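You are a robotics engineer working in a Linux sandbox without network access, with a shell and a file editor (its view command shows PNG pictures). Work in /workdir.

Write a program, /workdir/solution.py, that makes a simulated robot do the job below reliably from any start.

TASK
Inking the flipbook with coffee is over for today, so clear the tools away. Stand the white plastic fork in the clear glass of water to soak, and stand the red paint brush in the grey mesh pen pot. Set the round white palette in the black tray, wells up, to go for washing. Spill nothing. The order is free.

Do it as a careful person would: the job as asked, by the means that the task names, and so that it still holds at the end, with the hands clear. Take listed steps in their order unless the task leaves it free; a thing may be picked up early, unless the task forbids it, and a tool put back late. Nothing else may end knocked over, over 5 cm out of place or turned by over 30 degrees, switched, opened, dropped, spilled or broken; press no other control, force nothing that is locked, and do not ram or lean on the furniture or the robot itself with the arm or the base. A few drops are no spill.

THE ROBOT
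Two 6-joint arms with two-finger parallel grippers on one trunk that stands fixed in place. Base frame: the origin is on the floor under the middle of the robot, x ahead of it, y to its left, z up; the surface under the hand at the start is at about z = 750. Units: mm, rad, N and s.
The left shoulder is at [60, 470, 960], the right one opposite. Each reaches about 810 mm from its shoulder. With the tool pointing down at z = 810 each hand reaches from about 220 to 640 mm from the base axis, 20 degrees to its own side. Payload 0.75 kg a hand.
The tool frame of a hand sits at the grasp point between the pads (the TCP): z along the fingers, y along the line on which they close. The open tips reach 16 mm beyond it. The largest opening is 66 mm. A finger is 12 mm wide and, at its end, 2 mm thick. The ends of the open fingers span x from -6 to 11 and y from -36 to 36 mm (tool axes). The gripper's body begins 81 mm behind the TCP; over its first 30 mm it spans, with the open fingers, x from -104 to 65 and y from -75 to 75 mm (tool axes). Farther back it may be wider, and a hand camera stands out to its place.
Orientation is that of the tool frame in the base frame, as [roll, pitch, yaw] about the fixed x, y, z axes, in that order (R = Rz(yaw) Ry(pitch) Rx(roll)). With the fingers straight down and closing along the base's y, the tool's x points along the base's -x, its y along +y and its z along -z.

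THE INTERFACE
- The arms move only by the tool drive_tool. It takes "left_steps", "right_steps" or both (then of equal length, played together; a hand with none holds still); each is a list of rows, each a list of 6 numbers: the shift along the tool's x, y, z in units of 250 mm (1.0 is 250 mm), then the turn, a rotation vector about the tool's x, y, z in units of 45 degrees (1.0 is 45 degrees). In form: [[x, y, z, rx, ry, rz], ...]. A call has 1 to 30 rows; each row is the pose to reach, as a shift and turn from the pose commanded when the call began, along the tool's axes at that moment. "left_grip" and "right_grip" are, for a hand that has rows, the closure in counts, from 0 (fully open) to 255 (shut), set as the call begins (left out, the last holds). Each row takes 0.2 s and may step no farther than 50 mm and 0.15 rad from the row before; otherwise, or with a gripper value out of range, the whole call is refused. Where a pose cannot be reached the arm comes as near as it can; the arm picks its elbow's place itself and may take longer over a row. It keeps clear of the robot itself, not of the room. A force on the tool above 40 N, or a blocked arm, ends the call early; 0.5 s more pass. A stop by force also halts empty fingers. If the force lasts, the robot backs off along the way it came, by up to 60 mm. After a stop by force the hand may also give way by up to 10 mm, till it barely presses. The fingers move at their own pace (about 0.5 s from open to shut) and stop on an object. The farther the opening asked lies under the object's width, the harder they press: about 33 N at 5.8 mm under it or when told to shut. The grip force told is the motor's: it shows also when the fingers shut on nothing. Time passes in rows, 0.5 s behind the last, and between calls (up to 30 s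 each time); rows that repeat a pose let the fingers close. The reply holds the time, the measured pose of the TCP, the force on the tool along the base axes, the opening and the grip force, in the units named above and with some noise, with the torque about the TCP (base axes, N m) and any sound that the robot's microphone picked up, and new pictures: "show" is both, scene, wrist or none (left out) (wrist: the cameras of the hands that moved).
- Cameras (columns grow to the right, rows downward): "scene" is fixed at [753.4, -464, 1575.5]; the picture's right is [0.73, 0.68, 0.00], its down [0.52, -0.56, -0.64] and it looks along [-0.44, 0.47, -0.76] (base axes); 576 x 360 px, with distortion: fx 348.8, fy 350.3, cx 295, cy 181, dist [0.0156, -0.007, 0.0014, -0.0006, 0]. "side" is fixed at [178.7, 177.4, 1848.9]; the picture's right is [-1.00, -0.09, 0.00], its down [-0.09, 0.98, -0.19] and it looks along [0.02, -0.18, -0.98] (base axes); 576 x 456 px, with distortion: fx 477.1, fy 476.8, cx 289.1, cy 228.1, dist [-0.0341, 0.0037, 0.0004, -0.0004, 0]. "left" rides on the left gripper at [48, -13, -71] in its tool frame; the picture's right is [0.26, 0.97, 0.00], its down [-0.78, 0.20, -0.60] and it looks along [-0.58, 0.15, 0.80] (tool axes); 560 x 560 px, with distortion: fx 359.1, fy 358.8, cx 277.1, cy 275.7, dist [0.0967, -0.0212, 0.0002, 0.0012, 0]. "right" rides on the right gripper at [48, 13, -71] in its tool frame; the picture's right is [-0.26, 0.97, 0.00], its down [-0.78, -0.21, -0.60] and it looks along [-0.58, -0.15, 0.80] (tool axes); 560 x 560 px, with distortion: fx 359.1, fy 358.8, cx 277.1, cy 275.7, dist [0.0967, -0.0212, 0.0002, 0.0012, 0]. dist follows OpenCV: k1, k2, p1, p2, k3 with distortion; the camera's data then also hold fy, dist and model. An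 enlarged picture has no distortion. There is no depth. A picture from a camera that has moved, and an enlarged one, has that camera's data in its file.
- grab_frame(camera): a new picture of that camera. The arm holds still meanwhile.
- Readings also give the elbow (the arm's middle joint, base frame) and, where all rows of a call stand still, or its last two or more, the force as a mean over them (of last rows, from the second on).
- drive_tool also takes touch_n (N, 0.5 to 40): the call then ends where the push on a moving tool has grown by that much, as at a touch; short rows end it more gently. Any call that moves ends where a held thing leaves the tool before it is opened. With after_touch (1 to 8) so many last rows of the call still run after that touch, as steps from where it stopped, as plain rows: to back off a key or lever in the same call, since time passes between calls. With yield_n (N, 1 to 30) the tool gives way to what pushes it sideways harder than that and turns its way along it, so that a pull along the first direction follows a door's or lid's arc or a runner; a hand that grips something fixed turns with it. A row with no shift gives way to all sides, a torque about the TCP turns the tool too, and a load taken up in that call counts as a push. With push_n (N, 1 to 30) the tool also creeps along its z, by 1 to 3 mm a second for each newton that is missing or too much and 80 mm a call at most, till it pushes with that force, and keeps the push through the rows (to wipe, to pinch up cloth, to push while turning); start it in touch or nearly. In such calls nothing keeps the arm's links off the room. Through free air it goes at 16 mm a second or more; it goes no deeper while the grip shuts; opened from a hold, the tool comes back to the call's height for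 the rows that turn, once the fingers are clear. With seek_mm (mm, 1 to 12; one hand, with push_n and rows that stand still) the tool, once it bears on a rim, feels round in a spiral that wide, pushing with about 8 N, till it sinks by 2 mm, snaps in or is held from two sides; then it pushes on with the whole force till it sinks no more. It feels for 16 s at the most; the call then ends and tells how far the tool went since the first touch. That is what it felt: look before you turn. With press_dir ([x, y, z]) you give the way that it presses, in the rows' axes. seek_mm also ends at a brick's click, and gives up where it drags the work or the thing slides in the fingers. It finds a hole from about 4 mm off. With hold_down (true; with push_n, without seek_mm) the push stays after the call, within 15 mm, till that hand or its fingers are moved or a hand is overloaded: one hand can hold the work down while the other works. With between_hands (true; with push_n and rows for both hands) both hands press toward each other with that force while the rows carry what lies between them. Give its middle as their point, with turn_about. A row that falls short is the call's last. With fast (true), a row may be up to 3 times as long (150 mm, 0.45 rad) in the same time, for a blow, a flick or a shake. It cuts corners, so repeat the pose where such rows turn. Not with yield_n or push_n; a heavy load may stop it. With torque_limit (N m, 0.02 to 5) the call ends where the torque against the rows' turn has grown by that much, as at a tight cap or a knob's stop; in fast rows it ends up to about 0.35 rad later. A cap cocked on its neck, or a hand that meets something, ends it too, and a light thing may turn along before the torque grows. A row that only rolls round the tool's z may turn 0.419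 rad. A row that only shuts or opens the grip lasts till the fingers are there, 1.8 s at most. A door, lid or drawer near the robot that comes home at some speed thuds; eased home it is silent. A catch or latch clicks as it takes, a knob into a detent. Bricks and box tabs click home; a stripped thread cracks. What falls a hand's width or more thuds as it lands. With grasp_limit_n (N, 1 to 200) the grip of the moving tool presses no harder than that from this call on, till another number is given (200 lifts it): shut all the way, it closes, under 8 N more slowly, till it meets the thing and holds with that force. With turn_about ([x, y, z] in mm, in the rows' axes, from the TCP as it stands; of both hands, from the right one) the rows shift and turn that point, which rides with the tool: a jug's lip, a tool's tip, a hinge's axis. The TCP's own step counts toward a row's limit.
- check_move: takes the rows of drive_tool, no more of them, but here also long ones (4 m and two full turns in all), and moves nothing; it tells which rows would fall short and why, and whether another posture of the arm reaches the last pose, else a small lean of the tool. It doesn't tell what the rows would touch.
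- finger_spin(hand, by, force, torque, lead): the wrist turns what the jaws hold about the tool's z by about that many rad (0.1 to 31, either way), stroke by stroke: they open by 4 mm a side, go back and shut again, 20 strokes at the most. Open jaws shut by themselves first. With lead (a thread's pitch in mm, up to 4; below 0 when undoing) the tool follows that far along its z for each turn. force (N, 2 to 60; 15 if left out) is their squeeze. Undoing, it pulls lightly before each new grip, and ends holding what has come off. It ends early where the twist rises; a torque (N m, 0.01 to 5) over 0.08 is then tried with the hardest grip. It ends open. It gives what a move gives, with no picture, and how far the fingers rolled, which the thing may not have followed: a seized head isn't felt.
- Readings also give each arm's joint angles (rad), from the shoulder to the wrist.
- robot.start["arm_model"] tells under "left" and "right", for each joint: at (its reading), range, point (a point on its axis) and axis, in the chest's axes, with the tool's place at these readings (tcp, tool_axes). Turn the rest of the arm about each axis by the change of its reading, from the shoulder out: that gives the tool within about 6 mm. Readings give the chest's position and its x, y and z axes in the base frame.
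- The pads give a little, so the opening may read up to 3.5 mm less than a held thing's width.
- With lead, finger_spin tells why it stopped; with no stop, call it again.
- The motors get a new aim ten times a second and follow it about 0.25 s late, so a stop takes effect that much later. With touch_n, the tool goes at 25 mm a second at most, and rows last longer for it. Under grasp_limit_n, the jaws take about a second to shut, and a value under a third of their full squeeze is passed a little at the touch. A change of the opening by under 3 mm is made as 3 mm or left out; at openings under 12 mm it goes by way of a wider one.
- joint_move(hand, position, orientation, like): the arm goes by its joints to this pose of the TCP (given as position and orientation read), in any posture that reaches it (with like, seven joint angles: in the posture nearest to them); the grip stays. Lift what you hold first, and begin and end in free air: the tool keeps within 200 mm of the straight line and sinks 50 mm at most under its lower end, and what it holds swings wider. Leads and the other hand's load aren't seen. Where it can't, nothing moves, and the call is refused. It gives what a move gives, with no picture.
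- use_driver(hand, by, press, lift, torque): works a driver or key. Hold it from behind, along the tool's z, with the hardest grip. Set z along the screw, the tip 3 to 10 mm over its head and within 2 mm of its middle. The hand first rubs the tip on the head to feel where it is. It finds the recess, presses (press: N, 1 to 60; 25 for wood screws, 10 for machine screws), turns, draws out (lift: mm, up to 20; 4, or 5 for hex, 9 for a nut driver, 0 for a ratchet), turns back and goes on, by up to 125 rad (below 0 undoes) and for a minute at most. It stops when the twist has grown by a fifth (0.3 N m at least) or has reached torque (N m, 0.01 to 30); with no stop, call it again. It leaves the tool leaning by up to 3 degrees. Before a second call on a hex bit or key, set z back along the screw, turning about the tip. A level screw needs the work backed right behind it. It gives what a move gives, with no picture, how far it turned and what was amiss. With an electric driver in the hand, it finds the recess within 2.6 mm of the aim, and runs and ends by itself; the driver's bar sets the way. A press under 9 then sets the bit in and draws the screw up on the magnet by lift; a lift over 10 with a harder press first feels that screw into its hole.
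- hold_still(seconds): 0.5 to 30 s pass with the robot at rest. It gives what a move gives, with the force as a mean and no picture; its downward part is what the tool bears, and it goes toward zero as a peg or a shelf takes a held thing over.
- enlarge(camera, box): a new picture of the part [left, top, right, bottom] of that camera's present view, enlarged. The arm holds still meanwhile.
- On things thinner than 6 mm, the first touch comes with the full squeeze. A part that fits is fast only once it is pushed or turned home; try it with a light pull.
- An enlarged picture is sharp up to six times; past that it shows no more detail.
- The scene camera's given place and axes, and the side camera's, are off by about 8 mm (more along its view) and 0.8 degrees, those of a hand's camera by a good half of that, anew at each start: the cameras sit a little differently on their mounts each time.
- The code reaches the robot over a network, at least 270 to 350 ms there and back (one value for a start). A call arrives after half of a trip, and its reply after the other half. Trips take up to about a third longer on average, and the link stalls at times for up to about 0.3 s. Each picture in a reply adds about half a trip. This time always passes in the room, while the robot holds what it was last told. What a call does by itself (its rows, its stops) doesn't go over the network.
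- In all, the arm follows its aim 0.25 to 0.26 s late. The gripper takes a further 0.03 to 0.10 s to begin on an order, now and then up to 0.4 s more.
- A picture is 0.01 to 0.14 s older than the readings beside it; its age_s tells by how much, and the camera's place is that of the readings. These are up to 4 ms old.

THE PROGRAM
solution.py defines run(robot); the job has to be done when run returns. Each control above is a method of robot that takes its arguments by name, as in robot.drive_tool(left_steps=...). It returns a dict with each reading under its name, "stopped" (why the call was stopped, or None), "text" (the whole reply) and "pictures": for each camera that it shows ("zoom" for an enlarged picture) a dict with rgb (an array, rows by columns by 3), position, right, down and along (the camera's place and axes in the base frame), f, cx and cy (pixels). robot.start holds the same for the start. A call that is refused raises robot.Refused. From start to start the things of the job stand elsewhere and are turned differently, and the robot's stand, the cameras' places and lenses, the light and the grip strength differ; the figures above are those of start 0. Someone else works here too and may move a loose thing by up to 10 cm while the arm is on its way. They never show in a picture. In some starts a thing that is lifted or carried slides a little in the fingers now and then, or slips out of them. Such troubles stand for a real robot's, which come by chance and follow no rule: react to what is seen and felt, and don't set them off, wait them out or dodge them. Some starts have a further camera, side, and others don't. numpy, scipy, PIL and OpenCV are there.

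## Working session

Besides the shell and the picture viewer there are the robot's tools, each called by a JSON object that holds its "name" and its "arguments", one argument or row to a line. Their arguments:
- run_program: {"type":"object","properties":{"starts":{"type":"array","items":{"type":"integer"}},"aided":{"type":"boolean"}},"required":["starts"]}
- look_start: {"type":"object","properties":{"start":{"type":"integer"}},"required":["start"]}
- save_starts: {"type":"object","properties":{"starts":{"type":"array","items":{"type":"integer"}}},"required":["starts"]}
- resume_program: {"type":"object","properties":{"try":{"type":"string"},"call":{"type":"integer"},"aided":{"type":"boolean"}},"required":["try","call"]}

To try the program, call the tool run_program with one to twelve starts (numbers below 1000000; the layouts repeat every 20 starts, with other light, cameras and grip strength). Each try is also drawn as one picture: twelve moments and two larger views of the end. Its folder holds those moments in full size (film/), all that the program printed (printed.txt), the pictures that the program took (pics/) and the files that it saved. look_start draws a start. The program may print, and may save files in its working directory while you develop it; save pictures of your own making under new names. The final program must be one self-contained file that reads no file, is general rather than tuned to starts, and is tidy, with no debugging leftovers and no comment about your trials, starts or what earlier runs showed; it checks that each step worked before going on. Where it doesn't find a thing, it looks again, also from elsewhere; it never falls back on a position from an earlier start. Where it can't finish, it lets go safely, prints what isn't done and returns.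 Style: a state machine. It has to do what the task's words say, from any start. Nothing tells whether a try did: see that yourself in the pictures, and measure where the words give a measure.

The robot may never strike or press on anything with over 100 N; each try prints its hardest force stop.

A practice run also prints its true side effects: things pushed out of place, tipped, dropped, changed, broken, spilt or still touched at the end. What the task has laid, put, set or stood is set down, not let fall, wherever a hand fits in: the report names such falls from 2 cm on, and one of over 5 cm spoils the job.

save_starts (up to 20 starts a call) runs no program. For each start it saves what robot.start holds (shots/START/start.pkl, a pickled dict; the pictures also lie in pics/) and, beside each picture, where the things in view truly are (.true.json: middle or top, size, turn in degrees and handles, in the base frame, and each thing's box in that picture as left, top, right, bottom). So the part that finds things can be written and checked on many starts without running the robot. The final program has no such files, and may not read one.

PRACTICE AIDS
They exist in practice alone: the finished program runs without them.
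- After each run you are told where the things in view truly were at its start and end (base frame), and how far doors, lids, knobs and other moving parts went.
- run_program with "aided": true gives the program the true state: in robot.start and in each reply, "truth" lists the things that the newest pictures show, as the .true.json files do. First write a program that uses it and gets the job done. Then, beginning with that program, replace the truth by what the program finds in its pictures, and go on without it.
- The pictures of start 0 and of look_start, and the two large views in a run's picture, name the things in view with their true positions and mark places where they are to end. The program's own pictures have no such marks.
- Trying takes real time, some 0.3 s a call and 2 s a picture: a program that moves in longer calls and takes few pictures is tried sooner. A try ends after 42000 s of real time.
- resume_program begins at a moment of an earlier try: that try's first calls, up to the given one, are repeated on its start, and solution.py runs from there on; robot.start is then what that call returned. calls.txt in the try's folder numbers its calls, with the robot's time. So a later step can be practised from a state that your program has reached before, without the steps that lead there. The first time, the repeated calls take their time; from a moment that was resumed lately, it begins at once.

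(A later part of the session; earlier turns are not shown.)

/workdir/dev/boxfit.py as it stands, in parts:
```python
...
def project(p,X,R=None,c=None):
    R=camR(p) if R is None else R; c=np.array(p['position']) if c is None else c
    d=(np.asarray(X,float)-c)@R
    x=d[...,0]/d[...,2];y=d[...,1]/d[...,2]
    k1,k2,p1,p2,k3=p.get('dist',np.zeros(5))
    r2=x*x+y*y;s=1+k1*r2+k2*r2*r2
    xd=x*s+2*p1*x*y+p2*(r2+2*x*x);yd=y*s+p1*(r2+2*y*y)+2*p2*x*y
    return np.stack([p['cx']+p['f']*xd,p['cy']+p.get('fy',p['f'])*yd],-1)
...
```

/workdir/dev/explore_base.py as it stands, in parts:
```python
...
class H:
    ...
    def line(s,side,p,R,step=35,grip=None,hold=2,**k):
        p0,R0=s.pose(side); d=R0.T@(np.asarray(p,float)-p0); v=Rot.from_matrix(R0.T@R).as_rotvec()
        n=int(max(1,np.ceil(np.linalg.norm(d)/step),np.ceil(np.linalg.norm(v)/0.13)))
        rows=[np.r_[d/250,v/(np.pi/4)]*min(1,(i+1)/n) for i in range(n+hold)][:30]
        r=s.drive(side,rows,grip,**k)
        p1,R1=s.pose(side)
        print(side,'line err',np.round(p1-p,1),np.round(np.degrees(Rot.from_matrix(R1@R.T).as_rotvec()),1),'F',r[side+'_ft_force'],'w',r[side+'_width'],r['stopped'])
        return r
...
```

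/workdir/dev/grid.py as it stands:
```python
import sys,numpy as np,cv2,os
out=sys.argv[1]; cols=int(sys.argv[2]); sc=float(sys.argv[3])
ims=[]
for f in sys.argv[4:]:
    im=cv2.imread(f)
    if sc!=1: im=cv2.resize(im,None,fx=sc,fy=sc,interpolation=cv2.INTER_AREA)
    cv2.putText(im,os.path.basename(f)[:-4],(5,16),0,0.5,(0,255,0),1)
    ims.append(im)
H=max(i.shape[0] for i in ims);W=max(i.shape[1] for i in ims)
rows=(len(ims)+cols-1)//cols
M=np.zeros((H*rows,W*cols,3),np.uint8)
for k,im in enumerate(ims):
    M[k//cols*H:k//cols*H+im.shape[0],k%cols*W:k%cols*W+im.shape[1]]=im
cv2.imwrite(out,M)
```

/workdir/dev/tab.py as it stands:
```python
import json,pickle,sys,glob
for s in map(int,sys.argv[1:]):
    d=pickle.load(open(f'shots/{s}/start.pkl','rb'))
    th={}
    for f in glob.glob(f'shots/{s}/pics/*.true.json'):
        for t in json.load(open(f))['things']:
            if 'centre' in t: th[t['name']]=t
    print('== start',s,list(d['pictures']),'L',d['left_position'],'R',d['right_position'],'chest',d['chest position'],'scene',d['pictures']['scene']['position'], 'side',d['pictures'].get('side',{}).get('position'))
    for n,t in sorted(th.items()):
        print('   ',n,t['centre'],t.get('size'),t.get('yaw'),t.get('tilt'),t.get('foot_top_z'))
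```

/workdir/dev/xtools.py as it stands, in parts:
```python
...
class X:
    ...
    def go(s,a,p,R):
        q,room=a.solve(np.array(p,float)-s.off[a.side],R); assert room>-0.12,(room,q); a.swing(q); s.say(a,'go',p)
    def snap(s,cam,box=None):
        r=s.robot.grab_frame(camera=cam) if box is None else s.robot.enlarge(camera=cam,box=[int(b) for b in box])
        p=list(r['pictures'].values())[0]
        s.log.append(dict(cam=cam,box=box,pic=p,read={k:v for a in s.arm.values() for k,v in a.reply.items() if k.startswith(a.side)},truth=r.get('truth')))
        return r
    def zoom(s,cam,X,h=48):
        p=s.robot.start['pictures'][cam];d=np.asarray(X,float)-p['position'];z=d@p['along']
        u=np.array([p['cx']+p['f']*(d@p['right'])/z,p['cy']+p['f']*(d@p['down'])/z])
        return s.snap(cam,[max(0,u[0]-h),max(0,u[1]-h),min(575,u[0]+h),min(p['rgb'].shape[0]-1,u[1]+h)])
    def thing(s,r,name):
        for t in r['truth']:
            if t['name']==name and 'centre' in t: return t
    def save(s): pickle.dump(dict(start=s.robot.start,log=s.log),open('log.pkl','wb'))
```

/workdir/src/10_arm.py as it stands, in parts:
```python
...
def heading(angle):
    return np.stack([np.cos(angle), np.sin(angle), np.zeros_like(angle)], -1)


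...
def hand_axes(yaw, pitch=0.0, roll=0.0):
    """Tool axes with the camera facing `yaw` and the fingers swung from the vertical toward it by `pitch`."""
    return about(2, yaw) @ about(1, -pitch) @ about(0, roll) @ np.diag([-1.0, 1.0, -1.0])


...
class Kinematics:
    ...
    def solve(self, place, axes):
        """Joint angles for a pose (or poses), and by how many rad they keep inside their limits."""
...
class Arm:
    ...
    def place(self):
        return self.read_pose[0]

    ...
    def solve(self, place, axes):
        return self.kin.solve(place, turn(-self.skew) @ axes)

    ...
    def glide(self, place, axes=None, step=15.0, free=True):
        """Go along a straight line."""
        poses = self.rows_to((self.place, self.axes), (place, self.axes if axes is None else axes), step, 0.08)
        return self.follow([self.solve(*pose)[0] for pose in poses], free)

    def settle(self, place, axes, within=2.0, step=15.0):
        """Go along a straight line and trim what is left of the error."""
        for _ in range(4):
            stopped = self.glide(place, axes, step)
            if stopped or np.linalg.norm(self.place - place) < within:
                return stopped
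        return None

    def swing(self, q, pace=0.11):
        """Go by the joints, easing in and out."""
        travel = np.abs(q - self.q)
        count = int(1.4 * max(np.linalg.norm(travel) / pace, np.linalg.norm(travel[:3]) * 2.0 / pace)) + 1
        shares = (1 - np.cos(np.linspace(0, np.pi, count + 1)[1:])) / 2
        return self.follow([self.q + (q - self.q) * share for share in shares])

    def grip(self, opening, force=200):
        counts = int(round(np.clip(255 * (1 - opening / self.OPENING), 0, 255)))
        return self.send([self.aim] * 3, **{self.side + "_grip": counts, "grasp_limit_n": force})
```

View /workdir/dev/g.png

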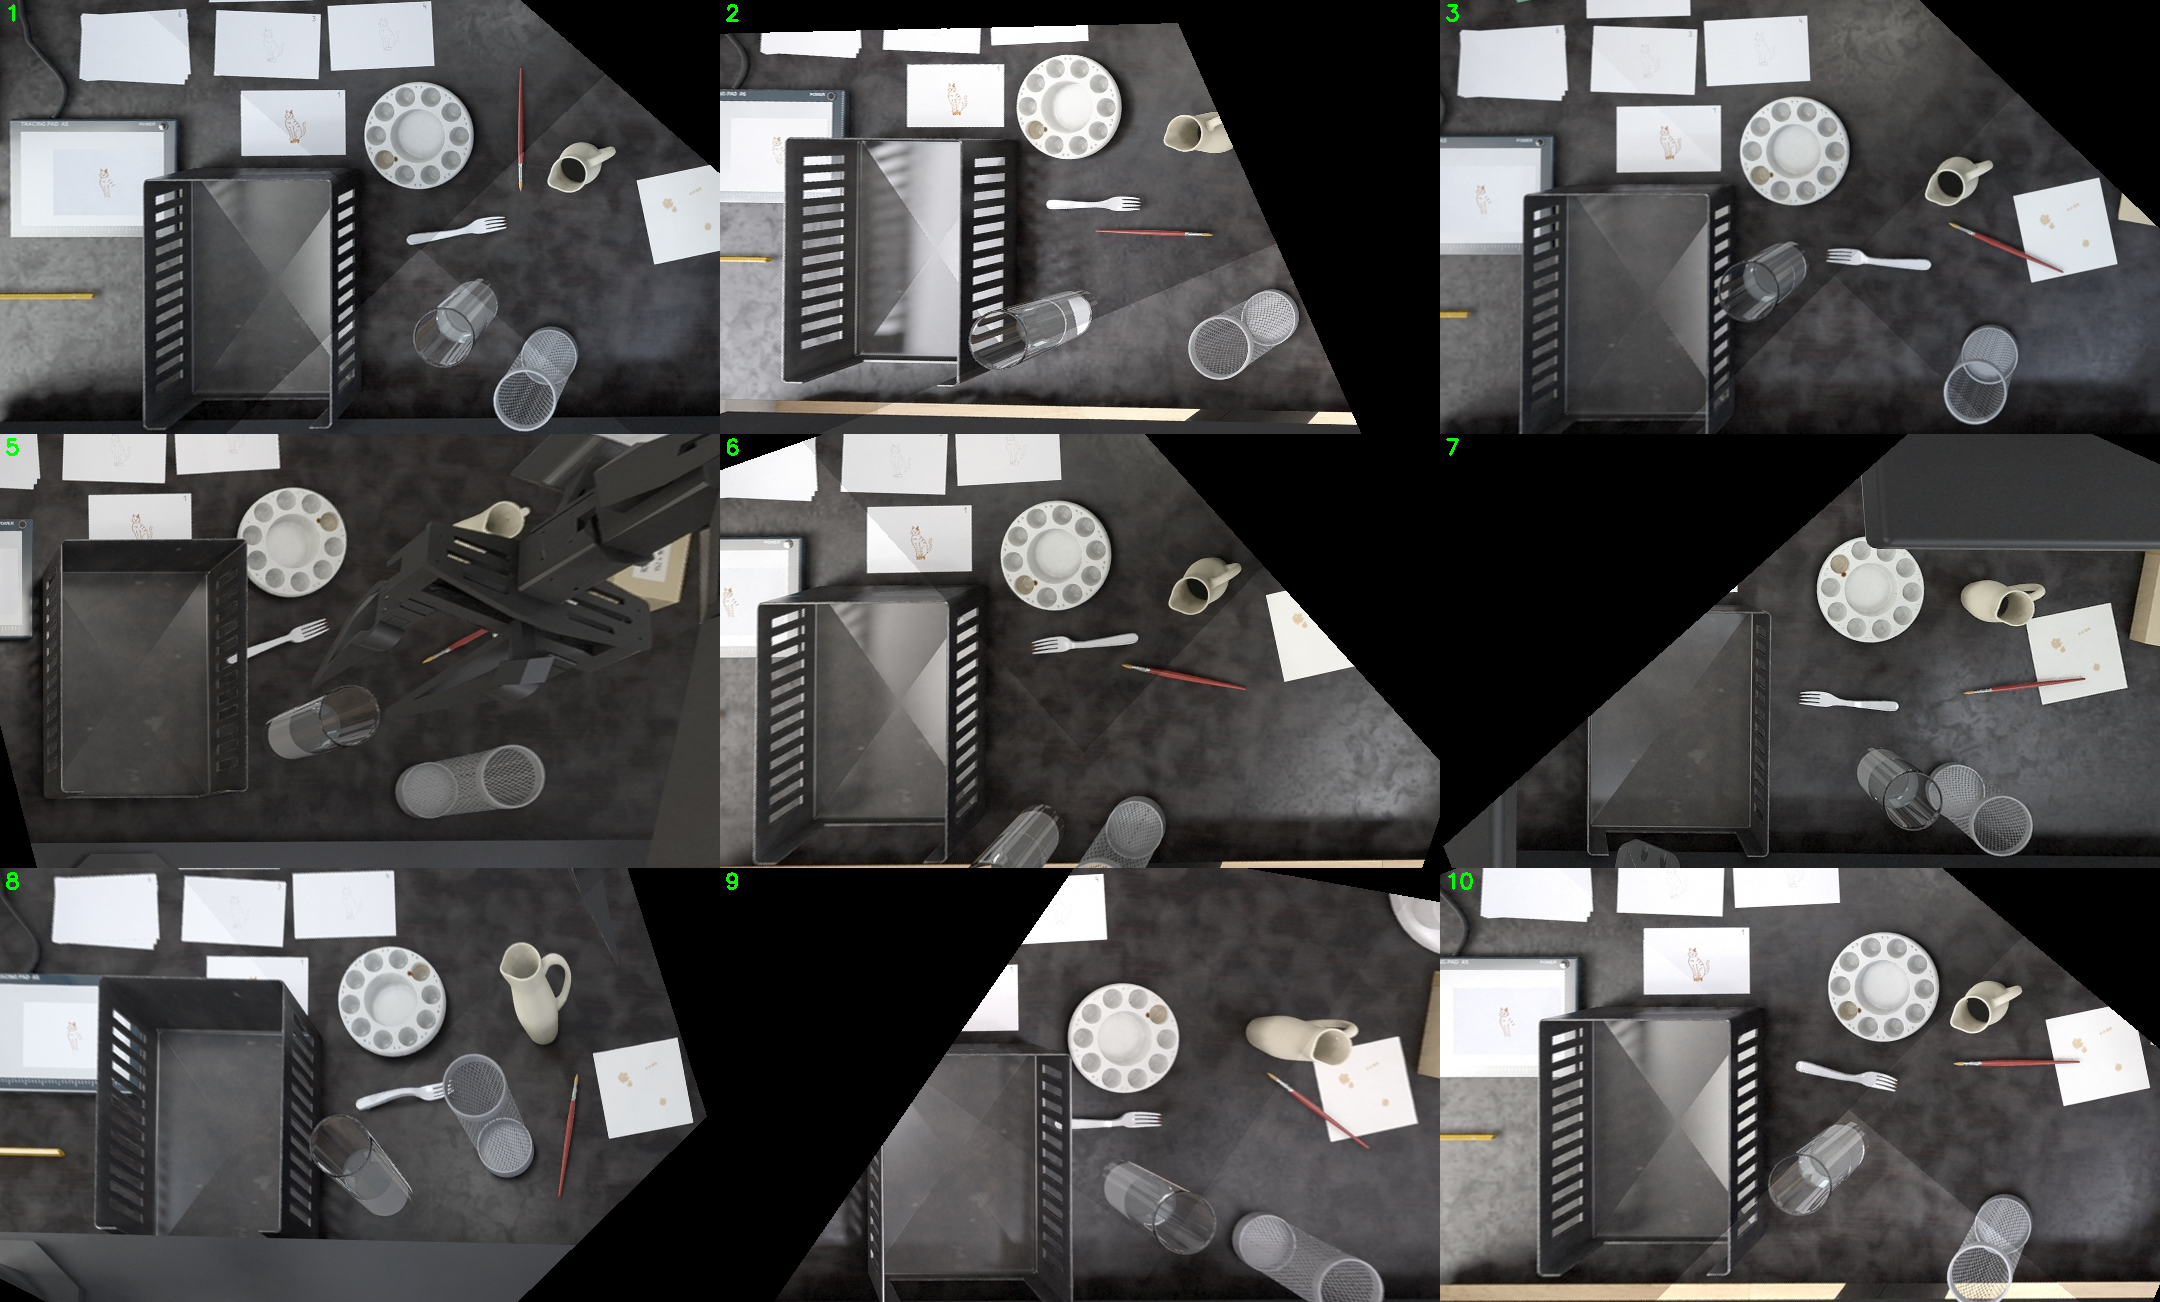

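```bash
cd /workdir; ls runs/009_start4 runs/009_start4/pics | head -60; cat runs/009_start4/printed.txt | cut -c1-220 | tail -42; python dev/tab.py 4; cat dev/xtools.py | head -5
```

```text
runs/009_start4:
calls.txt
film
film.png
log.pkl
pics
printed.txt
solution.py

runs/009_start4/pics:
000_left.json
000_left.png
000_right.json
000_right.png
000_scene.json
000_scene.png
000_side.json
000_side.png
008_right.json
008_right.png
011_right.json
011_right.png
016_zoom.json
016_zoom.png
020_right.json
020_right.png
024_right.json
024_right.png
030_right.json
030_right.png
031_zoom.json
031_zoom.png
035_zoom.json
035_zoom.png
037_zoom.json
037_zoom.png
041_zoom.json
041_zoom.png
042_right.json
042_right.png
048_right.json
048_right.png
051_right.json
051_right.png
056_zoom.json
056_zoom.png
060_right.json
060_right.png
065_right.json
065_right.png
071_right.json
071_right.png
072_zoom.json
072_zoom.png
076_zoom.json
076_zoom.png
078_zoom.json
078_zoom.png
082_zoom.json
082_zoom.png
go t 11.6 [ 258.8  472.4 1080.1] [-1.2  2.4  0.1] F [11.2 -1.6  6.8] w 66.0 0.1  
go t 18.0 [ 429.8 -176.2  895.6] [-0.2 -0.9 -4.4] F [3.  2.3 6.4] w 66.0 0.0  
  down t 27.2 [ 431.5 -175.8  772.3] [ 1.5 -0.5  8.2] F [ 0.1 -2.5 19.4] w 37.3 2.9  
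  eased t 28.4 [ 430.8 -175.8  772.2]  F [-7.3 -5.9  6. ] w 36.1 0.4  
  shut t 30.0 [ 430.2 -175.1  772.1]  F [-2.2 -2.2  4. ] w 11.3 26.9  
    [422.0, -124.0, 756.0] 2 -89.0
  up t 35.9 [ 428.7 -176.8  940.1]  F [-3.1 -0.5 -9.8] w 11.0 26.8  
    [425.0, -129.0, 921.0] 20 -92.0
go t 45.3 [ 338.6  -97.3 1004.2] [ 1.4 -1.5  2.3] F [12.9  7.3 -0.2] w 11.0 26.8  
  over t 52.2 [ 321.3   -1.5 1000.3]  F [-11.4 -11.6  -1.3] w 11.0 27.1  
    [314.0, 0.0, 941.0] 73 101.0 [866.0, 1017.0] expected [321.6  -7.5 951.4]
  in t 58.8 [323.1 -15.5 891. ] [ 0.1 -0.4  2.1] F [1.7 1.2 5.5] w 11.0 27.0  
    [312.0, -14.0, 834.0] 74 101.0 [759.0, 910.0]
  open t 60.9 [323.1 -16.7 888.9]  F [2.9 2.9 4.3] w 30.1 0.0  
    [323.0, -21.0, 820.0] 51 101.0 [757.0, 883.0]
    [323.0, -21.0, 820.0] 51 101.0 [757.0, 883.0]
go t 72.1 [ 470.  -227.9  897.8] [ 0.   0.8 -2.2] F [-18.6 -13.3  -2. ] w 30.1 0.1  
  down t 81.2 [ 469.7 -227.9  766.6] [-0.3  0.8  2.5] F [4.2 3.1 8.9] w 35.9 0.0  
  eased t 82.4 [ 469.6 -228.   767. ]  F [16.1 13.2 -6.2] w 36.1 0.3  
  shut t 84.0 [ 468.9 -227.6  766.9]  F [17.2 12.2 -0.2] w 5.8 26.7  
    [469.0, -263.0, 753.0] 1 -89.0
  up t 89.8 [ 469.8 -226.9  939.3]  F [-2.2 -1.6 -9.9] w 5.3 26.6  
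    [468.0, -257.0, 905.0] 26 -90.0
go t 102.7 [ 210.9 -189.6 1007.3] [ 0.3 -2.7  4. ] F [ 0.4 13.1 -0.4] w 5.3 27.2  
  over t 109.3 [ 293.1 -234.  1002.6]  F [-4.1 -9.6 -0.2] w 5.3 27.2  
    [316.0, -242.0, 968.0] 97 -34.0 [876.0, 1060.0] expected [ 292.7 -234.3  966.9]
  in t 116.5 [ 281.8 -227.5  881.1] [ 0.2  0.4 -1.2] F [0.4 4.3 5.4] w 5.3 27.5  
    [306.0, -234.0, 845.0] 97 -33.0 [753.0, 937.0]
  open t 118.6 [ 281.5 -227.6  880.1]  F [1.3 2.  3.5] w 30.1 0.0  
    [365.0, -233.0, 753.0] 135 -61.0 [746.0, 760.0]
    [365.0, -233.0, 753.0] 135 -61.0 [746.0, 760.0]
== start 4 ['scene', 'right', 'left', 'side'] L [349.7, 53.6, 1033.0] R [326.7, -260.8, 1087.2] chest [-0.1, 0.1, 960.1] scene [-265.6 -411.  1446.9] side [ 679.9  -65.9 1755.9]
    card tray [370.0, 210.0, 782.0] [255.0, 345.0, 65.0] -90.0 0 [750.0, 815.0]
    finished card [606.0, 187.0, 750.0] None None None None
    paint brush [470.0, -263.0, 753.0] [185.0, 7.0, 7.0] -90.0 1 [749.0, 758.0]
    paint palette [553.0, -57.0, 757.0] [159.0, 159.0, 14.0] -77.0 0 [750.0, 764.0]
    paper napkin [470.0, -400.0, 750.0] None None None None
    pen pot [261.0, -216.0, 799.0] [80.0, 80.0, 98.0] 118.0 0 [750.0, 848.0]
    rinsing glass [327.0, -38.0, 796.0] [80.0, 78.0, 92.0] 36.0 0 [750.0, 842.0]
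    small coffee jug [560.0, -260.0, 790.0] [92.0, 60.0, 80.0] -65.0 0 [750.0, 830.0]
    stained plastic fork [430.0, -126.0, 756.0] [152.0, 22.0, 12.0] -90.0 0 [750.0, 762.0]

import pickle
np.set_printoptions(precision=1,suppress=True,linewidth=200)
class X:
    def __init__(s,robot,E={}):
```

```bash
cd /workdir; sed -n '/^def run/,$p' runs/009_start4/solution.py; python dev/grid.py dev/g.png 4 0.85 runs/009_start4/pics/{051_right,056_zoom,060_right,065_right,071_right,072_zoom,076_zoom,020_right}.png
```

```text
def run(robot):
    x=X(robot,{'right':([-3.3,-.6,3.8],[4,-1,0.])})
    L,a=x.arm['left'],x.arm['right']; off=x.off['right']
    x.go(L,[260,470,1080],hand_axes(0.))
    rad=np.radians
    for name,c,yaw,back,half,cup,floor,ryaw in(('stained plastic fork',[430,-126,753],90,48,76,[327,-38,0],765,-80),('paint brush',[470,-263,753.5],-90,33,92.5,[261,-216,0],757,150)):
        pitch=rad(20); R=hand_axes(rad(yaw),pitch); d=heading(rad(yaw))
        g=np.array(c)-d*back; pad=np.array([3,0,12.]); low=16*np.cos(pitch)+6*np.sin(pitch)
        p=(g-R@pad)*[1,1,0]
        x.go(a,p+[0,0,900],R); a.grip(36)
        a.settle(p+[0,0,840]-off,R); x.snap('right')
        a.settle(p+[0,0,770+low]-off,R); x.snap('right')
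        a.glide(p+[0,0,747+low]-off,R,step=3,free=False); x.say(a,'  down',p+[0,0,747+low]); z=a.place[2]
        a.glide(p+[0,0,z]-off,R,free=False); x.say(a,'  eased')
        a.grip(0); x.say(a,'  shut')
        t=x.thing(x.zoom('scene',g),name); print('   ',t['centre'],t['tilt'],t['yaw'])
        a.glide(p+[0,0,z+25]-off,R,step=5); a.glide(p+[0,0,940]-off,R); x.say(a,'  up')
        t=x.thing(x.snap('right'),name); print('   ',t['centre'],t['tilt'],t['yaw'])
        tip=pad+R.T@d*(back+half)
        R2=hand_axes(rad(ryaw),pitch-rad(70)); h=heading(rad(ryaw))
        T=np.array(cup)+[0,0,880.]
        x.go(a,T+h*90-R2@tip,R2); x.snap('right')
        a.settle(T-h*5-R2@tip-off,R2); x.say(a,'  over'); x.snap('right')
        t=x.thing(x.zoom('scene',T,70),name); print('   ',t['centre'],t['tilt'],t['yaw'],t['foot_top_z'],'expected',T-h*5-unit(R2@(tip-pad))*half)
        T=np.array(cup)+[0,0,floor+2.]+h*8
        a.glide(T+[0,0,40]-h*10-R2@tip-off,R2,step=8);a.glide(T-R2@tip-off,R2,step=5,free=False); x.say(a,'  in',T-R2@tip)
        t=x.thing(x.zoom('scene',T+[0,0,80],70),name); print('   ',t['centre'],t['tilt'],t['yaw'],t['foot_top_z'])
        a.grip(30); x.say(a,'  open')
        t=x.thing(x.zoom('scene',T+[0,0,80],70),name); print('   ',t['centre'],t['tilt'],t['yaw'],t['foot_top_z'])
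        a.glide(a.place-R2[:,2]*50+[0,0,20],R2); a.glide(a.place+[0,0,60],R2)
        t=x.thing(x.zoom('scene',T+[0,0,80],70),name); print('   ',t['centre'],t['tilt'],t['yaw'],t['foot_top_z']); x.snap('right')
    x.save()
```

View /workdir/dev/g.png

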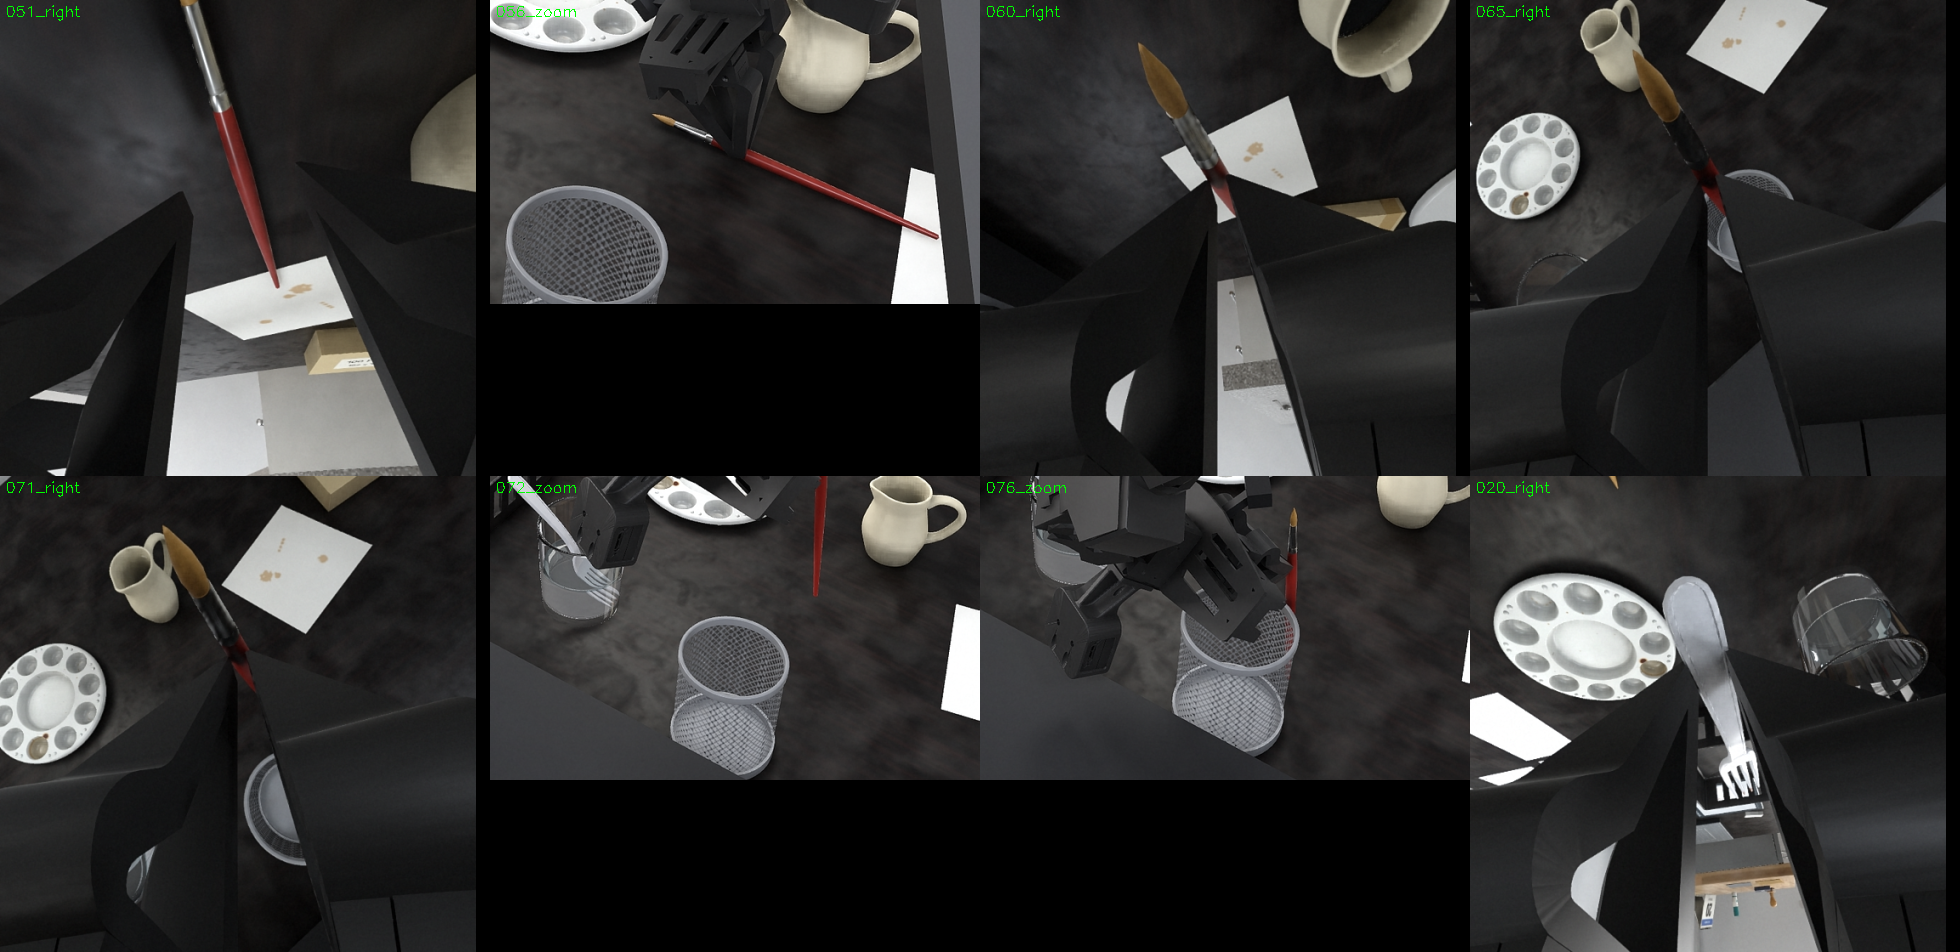

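```bash
cd /workdir; cat > /tmp/run.py <<'E'

def run(robot):
    x=X(robot,{'right':([-3.3,-.6,3.8],[4,-1,0.])})
    L,a=x.arm['left'],x.arm['right']; off=x.off['right']; rad=np.radians
    x.go(L,[260,470,1080],hand_axes(0.))
    name='paint brush'
    t=x.thing(robot.start,name)
    for along,pitch,force,lift in((114,20,200,0),(104,20,200,0),(114,0,200,0),(114,20,8,0),(114,35,200,0),(114,20,200,1.5),(120,10,200,0),(108,10,200,0)):
        c=np.array(t['centre']); yaw=t['yaw']
        pitch=rad(pitch); R=hand_axes(rad(yaw),pitch); d=heading(rad(yaw))
        g=c-d*(along-92.5); pad=np.array([1,0,13.]); low=16*np.cos(pitch)+6*np.sin(pitch)
        p=(g-R@pad)*[1,1,0]
        q,room=a.solve(p+[0,0,860]-off,R); a.swing(q); a.grip(30)
        a.settle(p+[0,0,765+low]-off,R)
        a.glide(p+[0,0,742+low]-off,R,step=3,free=False); z=a.place[2]
        a.glide(p+[0,0,z+lift]-off,R,free=False)
        a.grip(0,force); w0=a.width; z0=a.place[2]
        t0=x.thing(x.snap('right'),name)
        a.glide(p+[0,0,z+25]-off,R,step=5); a.glide(p+[0,0,880]-off,R)
        t1=x.thing(x.snap('right'),name); w1=a.width
        a.glide(p+[0,0,900]-off,R);a.glide(p+[0,0,880]-off,R)
        t2=x.thing(x.zoom('scene',g+[0,0,100],60),name)
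        print(along,round(np.degrees(pitch)),force,lift,'z',round(z0-low,1),'w',w0,w1,a.width,a.reply['right_grip_force'],[(u['centre'],u['tilt'],u['yaw']) if u else None for u in(t0,t1,t2)],a.place+off)
        a.glide(p+[0,0,z+20]-off,R);a.glide(p+[0,0,z+1]-off,R,step=4,free=False); a.grip(30); a.glide(p+[0,0,860]-off,R,step=8)
        t=x.thing(x.snap('right'),name)
    a.grip(66)
    for opening in(66,0):
        a.grip(opening)
        for yaw in(0,-90):
            x.go(a,[400,-50,950],hand_axes(rad(yaw)))
            if yaw==0 and opening==66: x.go(L,[400,230,1100],hand_axes(rad(-90),rad(30)))
            x.snap('left'); x.zoom('scene',[400,-50,1020],75)
    x.save()
E
cat src/10_arm.py dev/xtools.py /tmp/run.py > solution.py
```

```text
(no output)
```

{"name": "run_program", "arguments": {
  "starts": [4],
  "aided": true
}}

```text
start 4: the program ran to its end; ended at 303 s after 170 calls; force stops 0; side effects: none; picture: runs/011_start4/film.png
truly, at the start (base frame, mm): stained plastic fork middle [430.0, -126.0, 756.0], turned -90.0 degrees; rinsing glass middle [327.0, -38.0, 796.0], turned 36.0 degrees; paint palette middle [553.0, -57.0, 757.0], turned -77.0 degrees; card tray top [370.0, 210.0, 754.0], turned -90.0 degrees; paint brush middle [470.0, -263.0, 753.0], turned -90.0 degrees; pen pot middle [261.0, -216.0, 799.0], turned 118.0 degrees; card tray middle [370.0, 210.0, 782.0], turned -90.0 degrees; small coffee jug middle [560.0, -260.0, 790.0], turned -65.0 degrees; paper napkin middle [470.0, -400.0, 750.0], its own corners [[393.0, -350.0, 750.0], [420.0, -477.0, 750.0], [547.0, -450.0, 751.0], [520.0, -323.0, 751.0]], 100% lying open; finished card middle [606.0, 187.0, 750.0], its own corners [[557.0, 263.0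, 750.0], [558.0, 111.0, 750.0], [655.0, 111.0, 750.0], [653.0, 264.0, 750.0]], 100% lying open
truly, at the end (base frame, mm): stained plastic fork middle [430.0, -126.0, 756.0], turned -90.0 degrees; rinsing glass middle [327.0, -38.0, 796.0], turned 36.0 degrees; paint palette middle [553.0, -57.0, 757.0], turned -77.0 degrees; card tray top [370.0, 210.0, 754.0], turned -90.0 degrees; paint brush middle [456.0, -255.0, 753.0], turned -85.0 degrees; pen pot middle [261.0, -216.0, 799.0], turned 118.0 degrees; small coffee jug middle [560.0, -260.0, 790.0], turned -65.0 degrees; card tray middle [370.0, 210.0, 782.0], turned -90.0 degrees; finished card middle [606.0, 187.0, 750.0], its own corners [[557.0, 263.0, 750.0], [558.0, 111.0, 750.0], [655.0, 111.0, 750.0], [653.0, 264.0, 750.0]], 100% lying open; pencil sketch card middle [736.0, 58.0, 750.0], its own corners [[684.0, 131.0, 750.0], [692.0, -21.0, 750.0], [788.0, -16.0, 750.0], [780.0, 136.0, 750.0]], 100% lying open; paper napkin middle [471.0, -405.0, 750.0], its own corners [[395.0, -353.0, 750.0], [419.0, -481.0, 750.0], [547.0, -456.0, 751.0], [522.0, -329.0, 751.0]], 100% lying open; light pad power key middle [603.0, 367.0, 759.0], slid to -0.0 (shut 0.0, open 2.0); half-inked card middle [520.0, 450.0, 759.0], its own corners [[472.0, 526.0, 759.0], [472.0, 374.0, 759.0], [568.0, 374.0, 759.0], [568.0, 526.0, 759.0]], 100% lying open; light pad middle [525.0, 470.0, 754.0], turned -90.0 degrees
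truly, parts that move: light pad power key slides from 0 (shut) to 2 (open) mm: -0 at the start, -0 to -0 on the way, -0 at the end; desk fan speed dial turns from 0 (shut) to 120 (open) degrees: 0 at the start, 0 to 0 on the way, 0 at the end; dial turns from 0 (shut) to 355 (open) degrees: 0 at the start, 0 to 0 on the way, 0 at the end; desk fan vanes turns from 0 (shut) to 180 (open) degrees: 0 at the start, 0 to 0 on the way, 0 at the end
go t 11.6 [ 259.   472.5 1080.4] [-1.   2.5  0.4] F [11.2 -1.6  6.5] w 66.0 0.1  
114 20 200 0 z 750.2 w 6.4 0.0 0.0 21.1 [([470.0, -262.0, 754.0], 1, -89.0), ([468.0, -250.0, 753.0], 1, -90.0), ([468.0, -250.0, 753.0], 1, -90.0)] [ 470.4 -234.8  881.2]
104 20 200 0 z 749.8 w 6.2 6.2 6.2 27.5 [([469.0, -249.0, 753.0], 1, -90.0), ([467.0, -250.0, 865.0], 9, -91.0), ([470.0, -248.0, 866.0], 9, -90.0)] [ 470.6 -233.   881.6]
114 0 200 0 z 751.5 w 6.4 6.4 6.4 26.8 [([466.0, -250.0, 754.0], 1, -88.0), ([466.0, -251.0, 864.0], 1, -89.0), ([468.0, -250.0, 866.0], 1, -89.0)] [ 470.  -228.   880.5]
114 20 8 0 z 749.4 w 6.7 6.7 6.7 16.1 [([465.0, -252.0, 753.0], 1, -88.0), ([460.0, -251.0, 867.0], 1, -89.0), ([463.0, -251.0, 869.0], 1, -88.0)] [ 463.3 -226.8  881.6]
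114 35 200 0 z 748.8 w 6.4 6.4 6.4 26.7 [([462.0, -253.0, 754.0], 1, -88.0), ([459.0, -255.0, 868.0], 1, -89.0), ([462.0, -253.0, 869.0], 2, -89.0)] [ 461.3 -225.2  880.2]
114 20 200 1.5 z 750.5 w 6.4 6.4 6.4 27.1 [([458.0, -254.0, 753.0], 1, -87.0), ([459.0, -255.0, 866.0], 2, -88.0), ([460.0, -253.0, 871.0], 2, -88.0)] [ 460.1 -226.9  885.2]
120 10 200 0 z 750.5 w 6.2 6.2 6.2 27.1 [([459.0, -254.0, 754.0], 1, -86.0), ([458.0, -252.0, 865.0], 1, -87.0), ([463.0, -252.0, 870.0], 1, -87.0)] [ 462.4 -224.   883.2]
108 10 200 0 z 750.5 w 6.4 6.4 6.4 27.2 [([455.0, -254.0, 753.0], 1, -84.0), ([456.0, -257.0, 864.0], 1, -85.0), ([457.0, -254.0, 867.0], 1, -85.0)] [ 457.7 -236.6  881.5]
go t 275.8 [399.8 -49.4 947.3] [-0.2  0.6 -2.7] F [-17.1 -21.1  -6.3] w 65.5 0.1  
go t 281.2 [ 396.9  224.5 1094. ] [-3.1 -5.5 -6. ] F [-11.4   6.1  -6.1] w 66.0 0.0  
go t 287.4 [396.7 -48.9 948.9] [-3.3  1.1 -1.1] F [ 6.2  7.6 -2. ] w 65.5 0.0  
go t 295.4 [402.9 -48.7 956.7] [2.9 1.3 6.7] F [10.9 12.4  0.2] w 0.0 21.4  
go t 301.5 [400.4 -53.4 948.8] [ 0.4 -3.4 -1.2] F [ 3.1  3.9 -2.6] w 0.0 22.0
```

```bash
cd /workdir; ls runs/011_start4/pics/*.png | tail -n +5 | xargs -n1 basename | tr '\n' ' '; grep -n -i "left the\|stopped\|thud\|sound" runs/011_start4/calls.txt | head; sed -n 1,22p runs/011_start4/calls.txt | cut -c1-170; python dev/grid.py dev/g.png 4 0.9 $(ls runs/011_start4/pics/*.png | tail -8)
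```

```text
012_right.png 016_right.png 020_zoom.png 027_right.png 036_right.png 040_right.png 043_zoom.png 050_right.png 060_right.png 064_right.png 067_zoom.png 074_right.png 083_right.png 086_right.png 090_zoom.png 096_right.png 107_right.png 110_right.png 114_zoom.png 120_right.png 130_right.png 134_right.png 137_zoom.png 143_right.png 153_right.png 156_right.png 159_zoom.png 165_right.png 174_right.png 178_right.png 181_zoom.png 187_right.png 192_left.png 194_zoom.png 196_left.png 197_zoom.png 200_left.png 201_zoom.png 204_left.png 205_zoom.png 1 6.7 s drive_tool
2 11.6 s drive_tool
3 17.4 s drive_tool
4 19.0 s drive_tool
5 21.0 s drive_tool
6 23.7 s drive_tool
7 24.9 s drive_tool
8 26.6 s drive_tool
9 26.9 s grab_frame
10 29.1 s drive_tool
11 31.9 s drive_tool
12 32.2 s grab_frame
13 33.8 s drive_tool
14 35.3 s drive_tool
15 35.6 s enlarge
16 38.3 s drive_tool
17 40.5 s drive_tool
18 42.2 s drive_tool
19 45.7 s drive_tool
20 46.0 s grab_frame
21 47.4 s drive_tool
22 48.8 s drive_tool
```

View /workdir/dev/g.png

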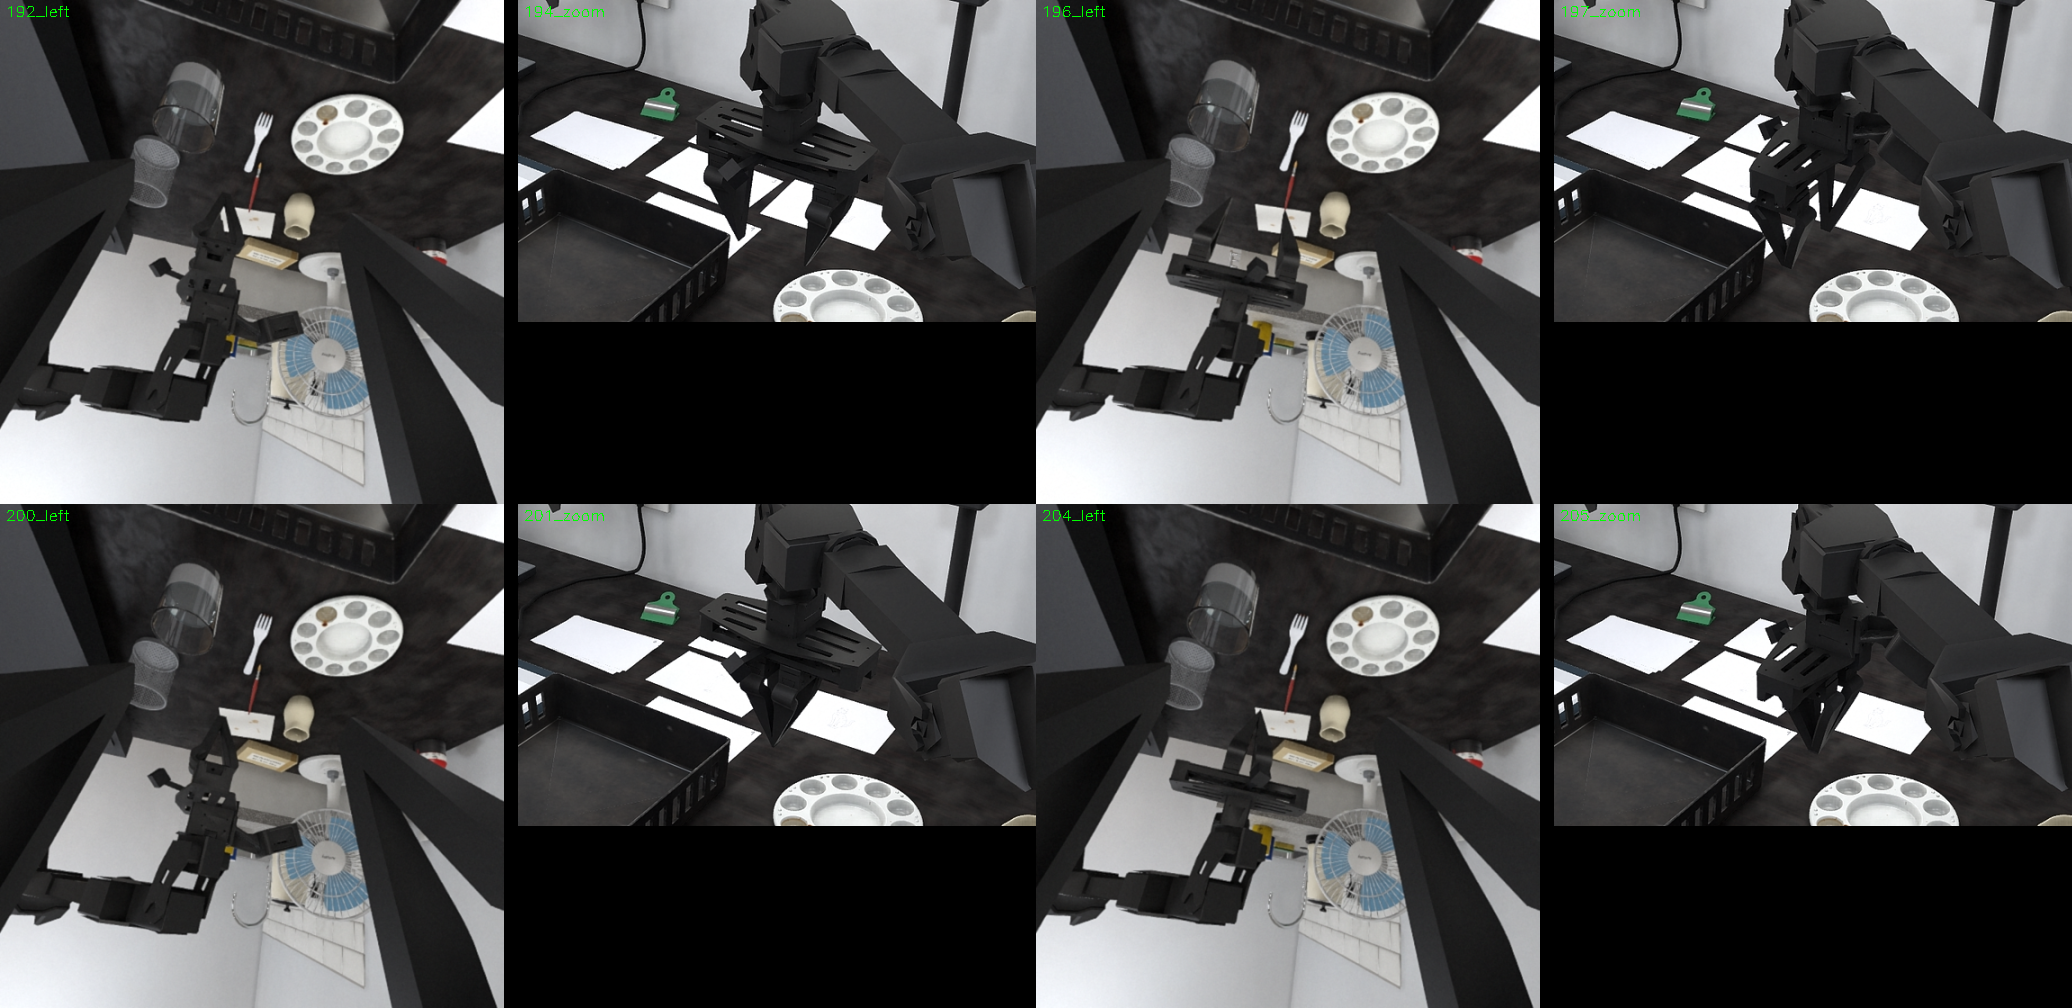

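```bash
cd /workdir; cat > /tmp/a.py <<'E'
import sys,pickle,numpy as np,cv2
sys.path.insert(0,'dev')
from boxfit import project
D=pickle.load(open('runs/011_start4/log.pkl','rb'))
E=[e for e in D['log'] if e['cam']=='left']
ims=[]
for e in (E[2],E[1],E[3]):
    t=np.array(e['read']['right_position']);res=.5
    xs=np.arange(-150,150,res);zs=np.arange(260,-60,-res)
    X=np.stack([t[0]+xs[None]+0*zs[:,None],t[1]+0*xs[None]+0*zs[:,None],t[2]+zs[:,None]+0*xs[None]],-1)
    u=project(e['pic'],X).astype(np.float32)
    im=cv2.remap(e['pic']['rgb'],u[...,0],u[...,1],cv2.INTER_CUBIC)[...,::-1]
    im=(255*(im/255.)**.55).astype(np.uint8).copy()
    for k in range(0,640,40): cv2.line(im,(0,k),(599,k),(0,200,0),1); cv2.putText(im,str(260-k//2),(0,k+12),0,.4,(0,255,255))
    for k in range(20,600,40): cv2.line(im,(k,0),(k,639),(0,200,0),1); cv2.putText(im,str(k//2-150),(k,635),0,.35,(0,255,255))
    ims.append(im)
cv2.imwrite('dev/g.png',np.hstack(ims))
E
python /tmp/a.py
```

```text
(no output)
```

View /workdir/dev/g.png

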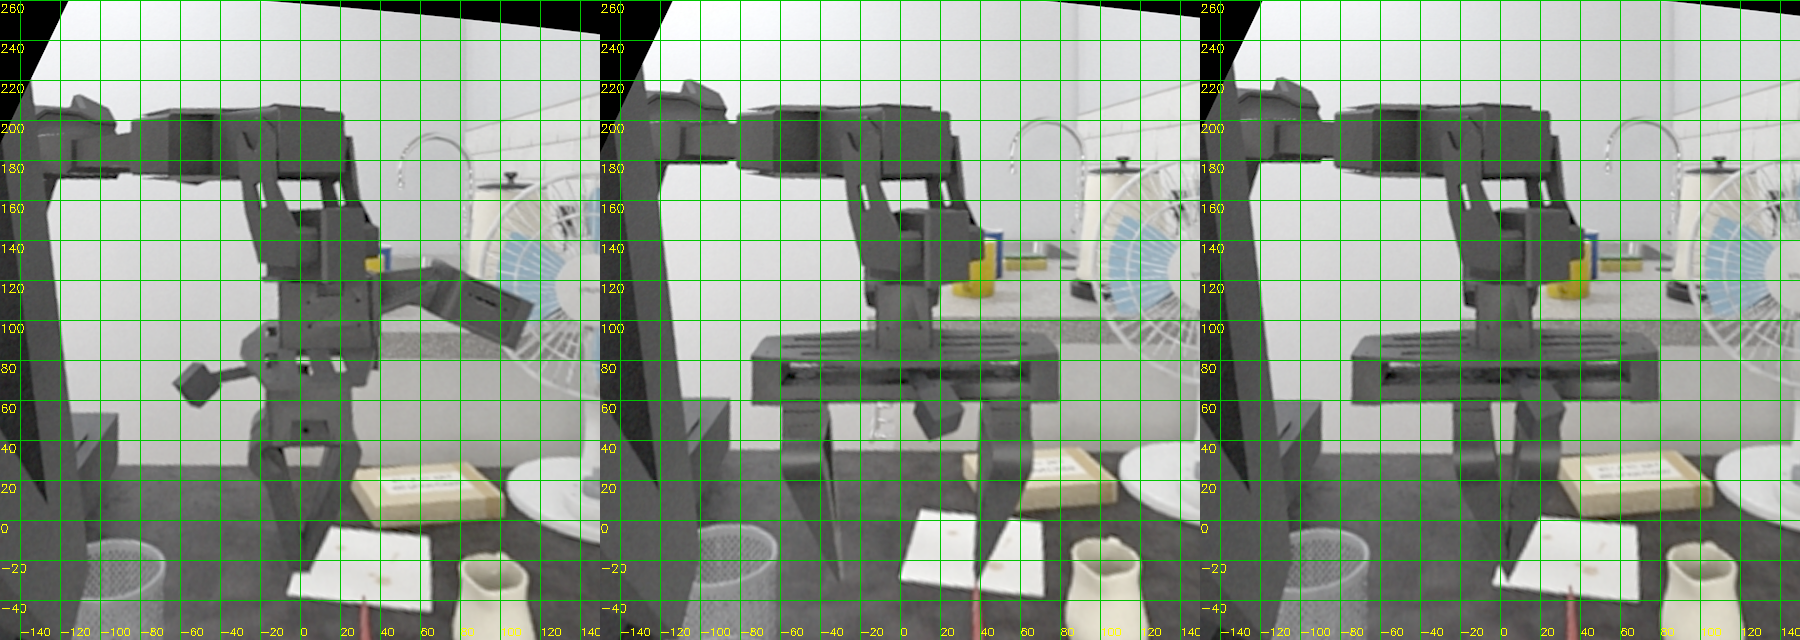

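```bash
cd /workdir
python dev/grid.py dev/g.png 4 0.85 runs/011_start4/pics/{036,040,060,064,083,086,153,156}_right.png
```

```text
(no output)
```

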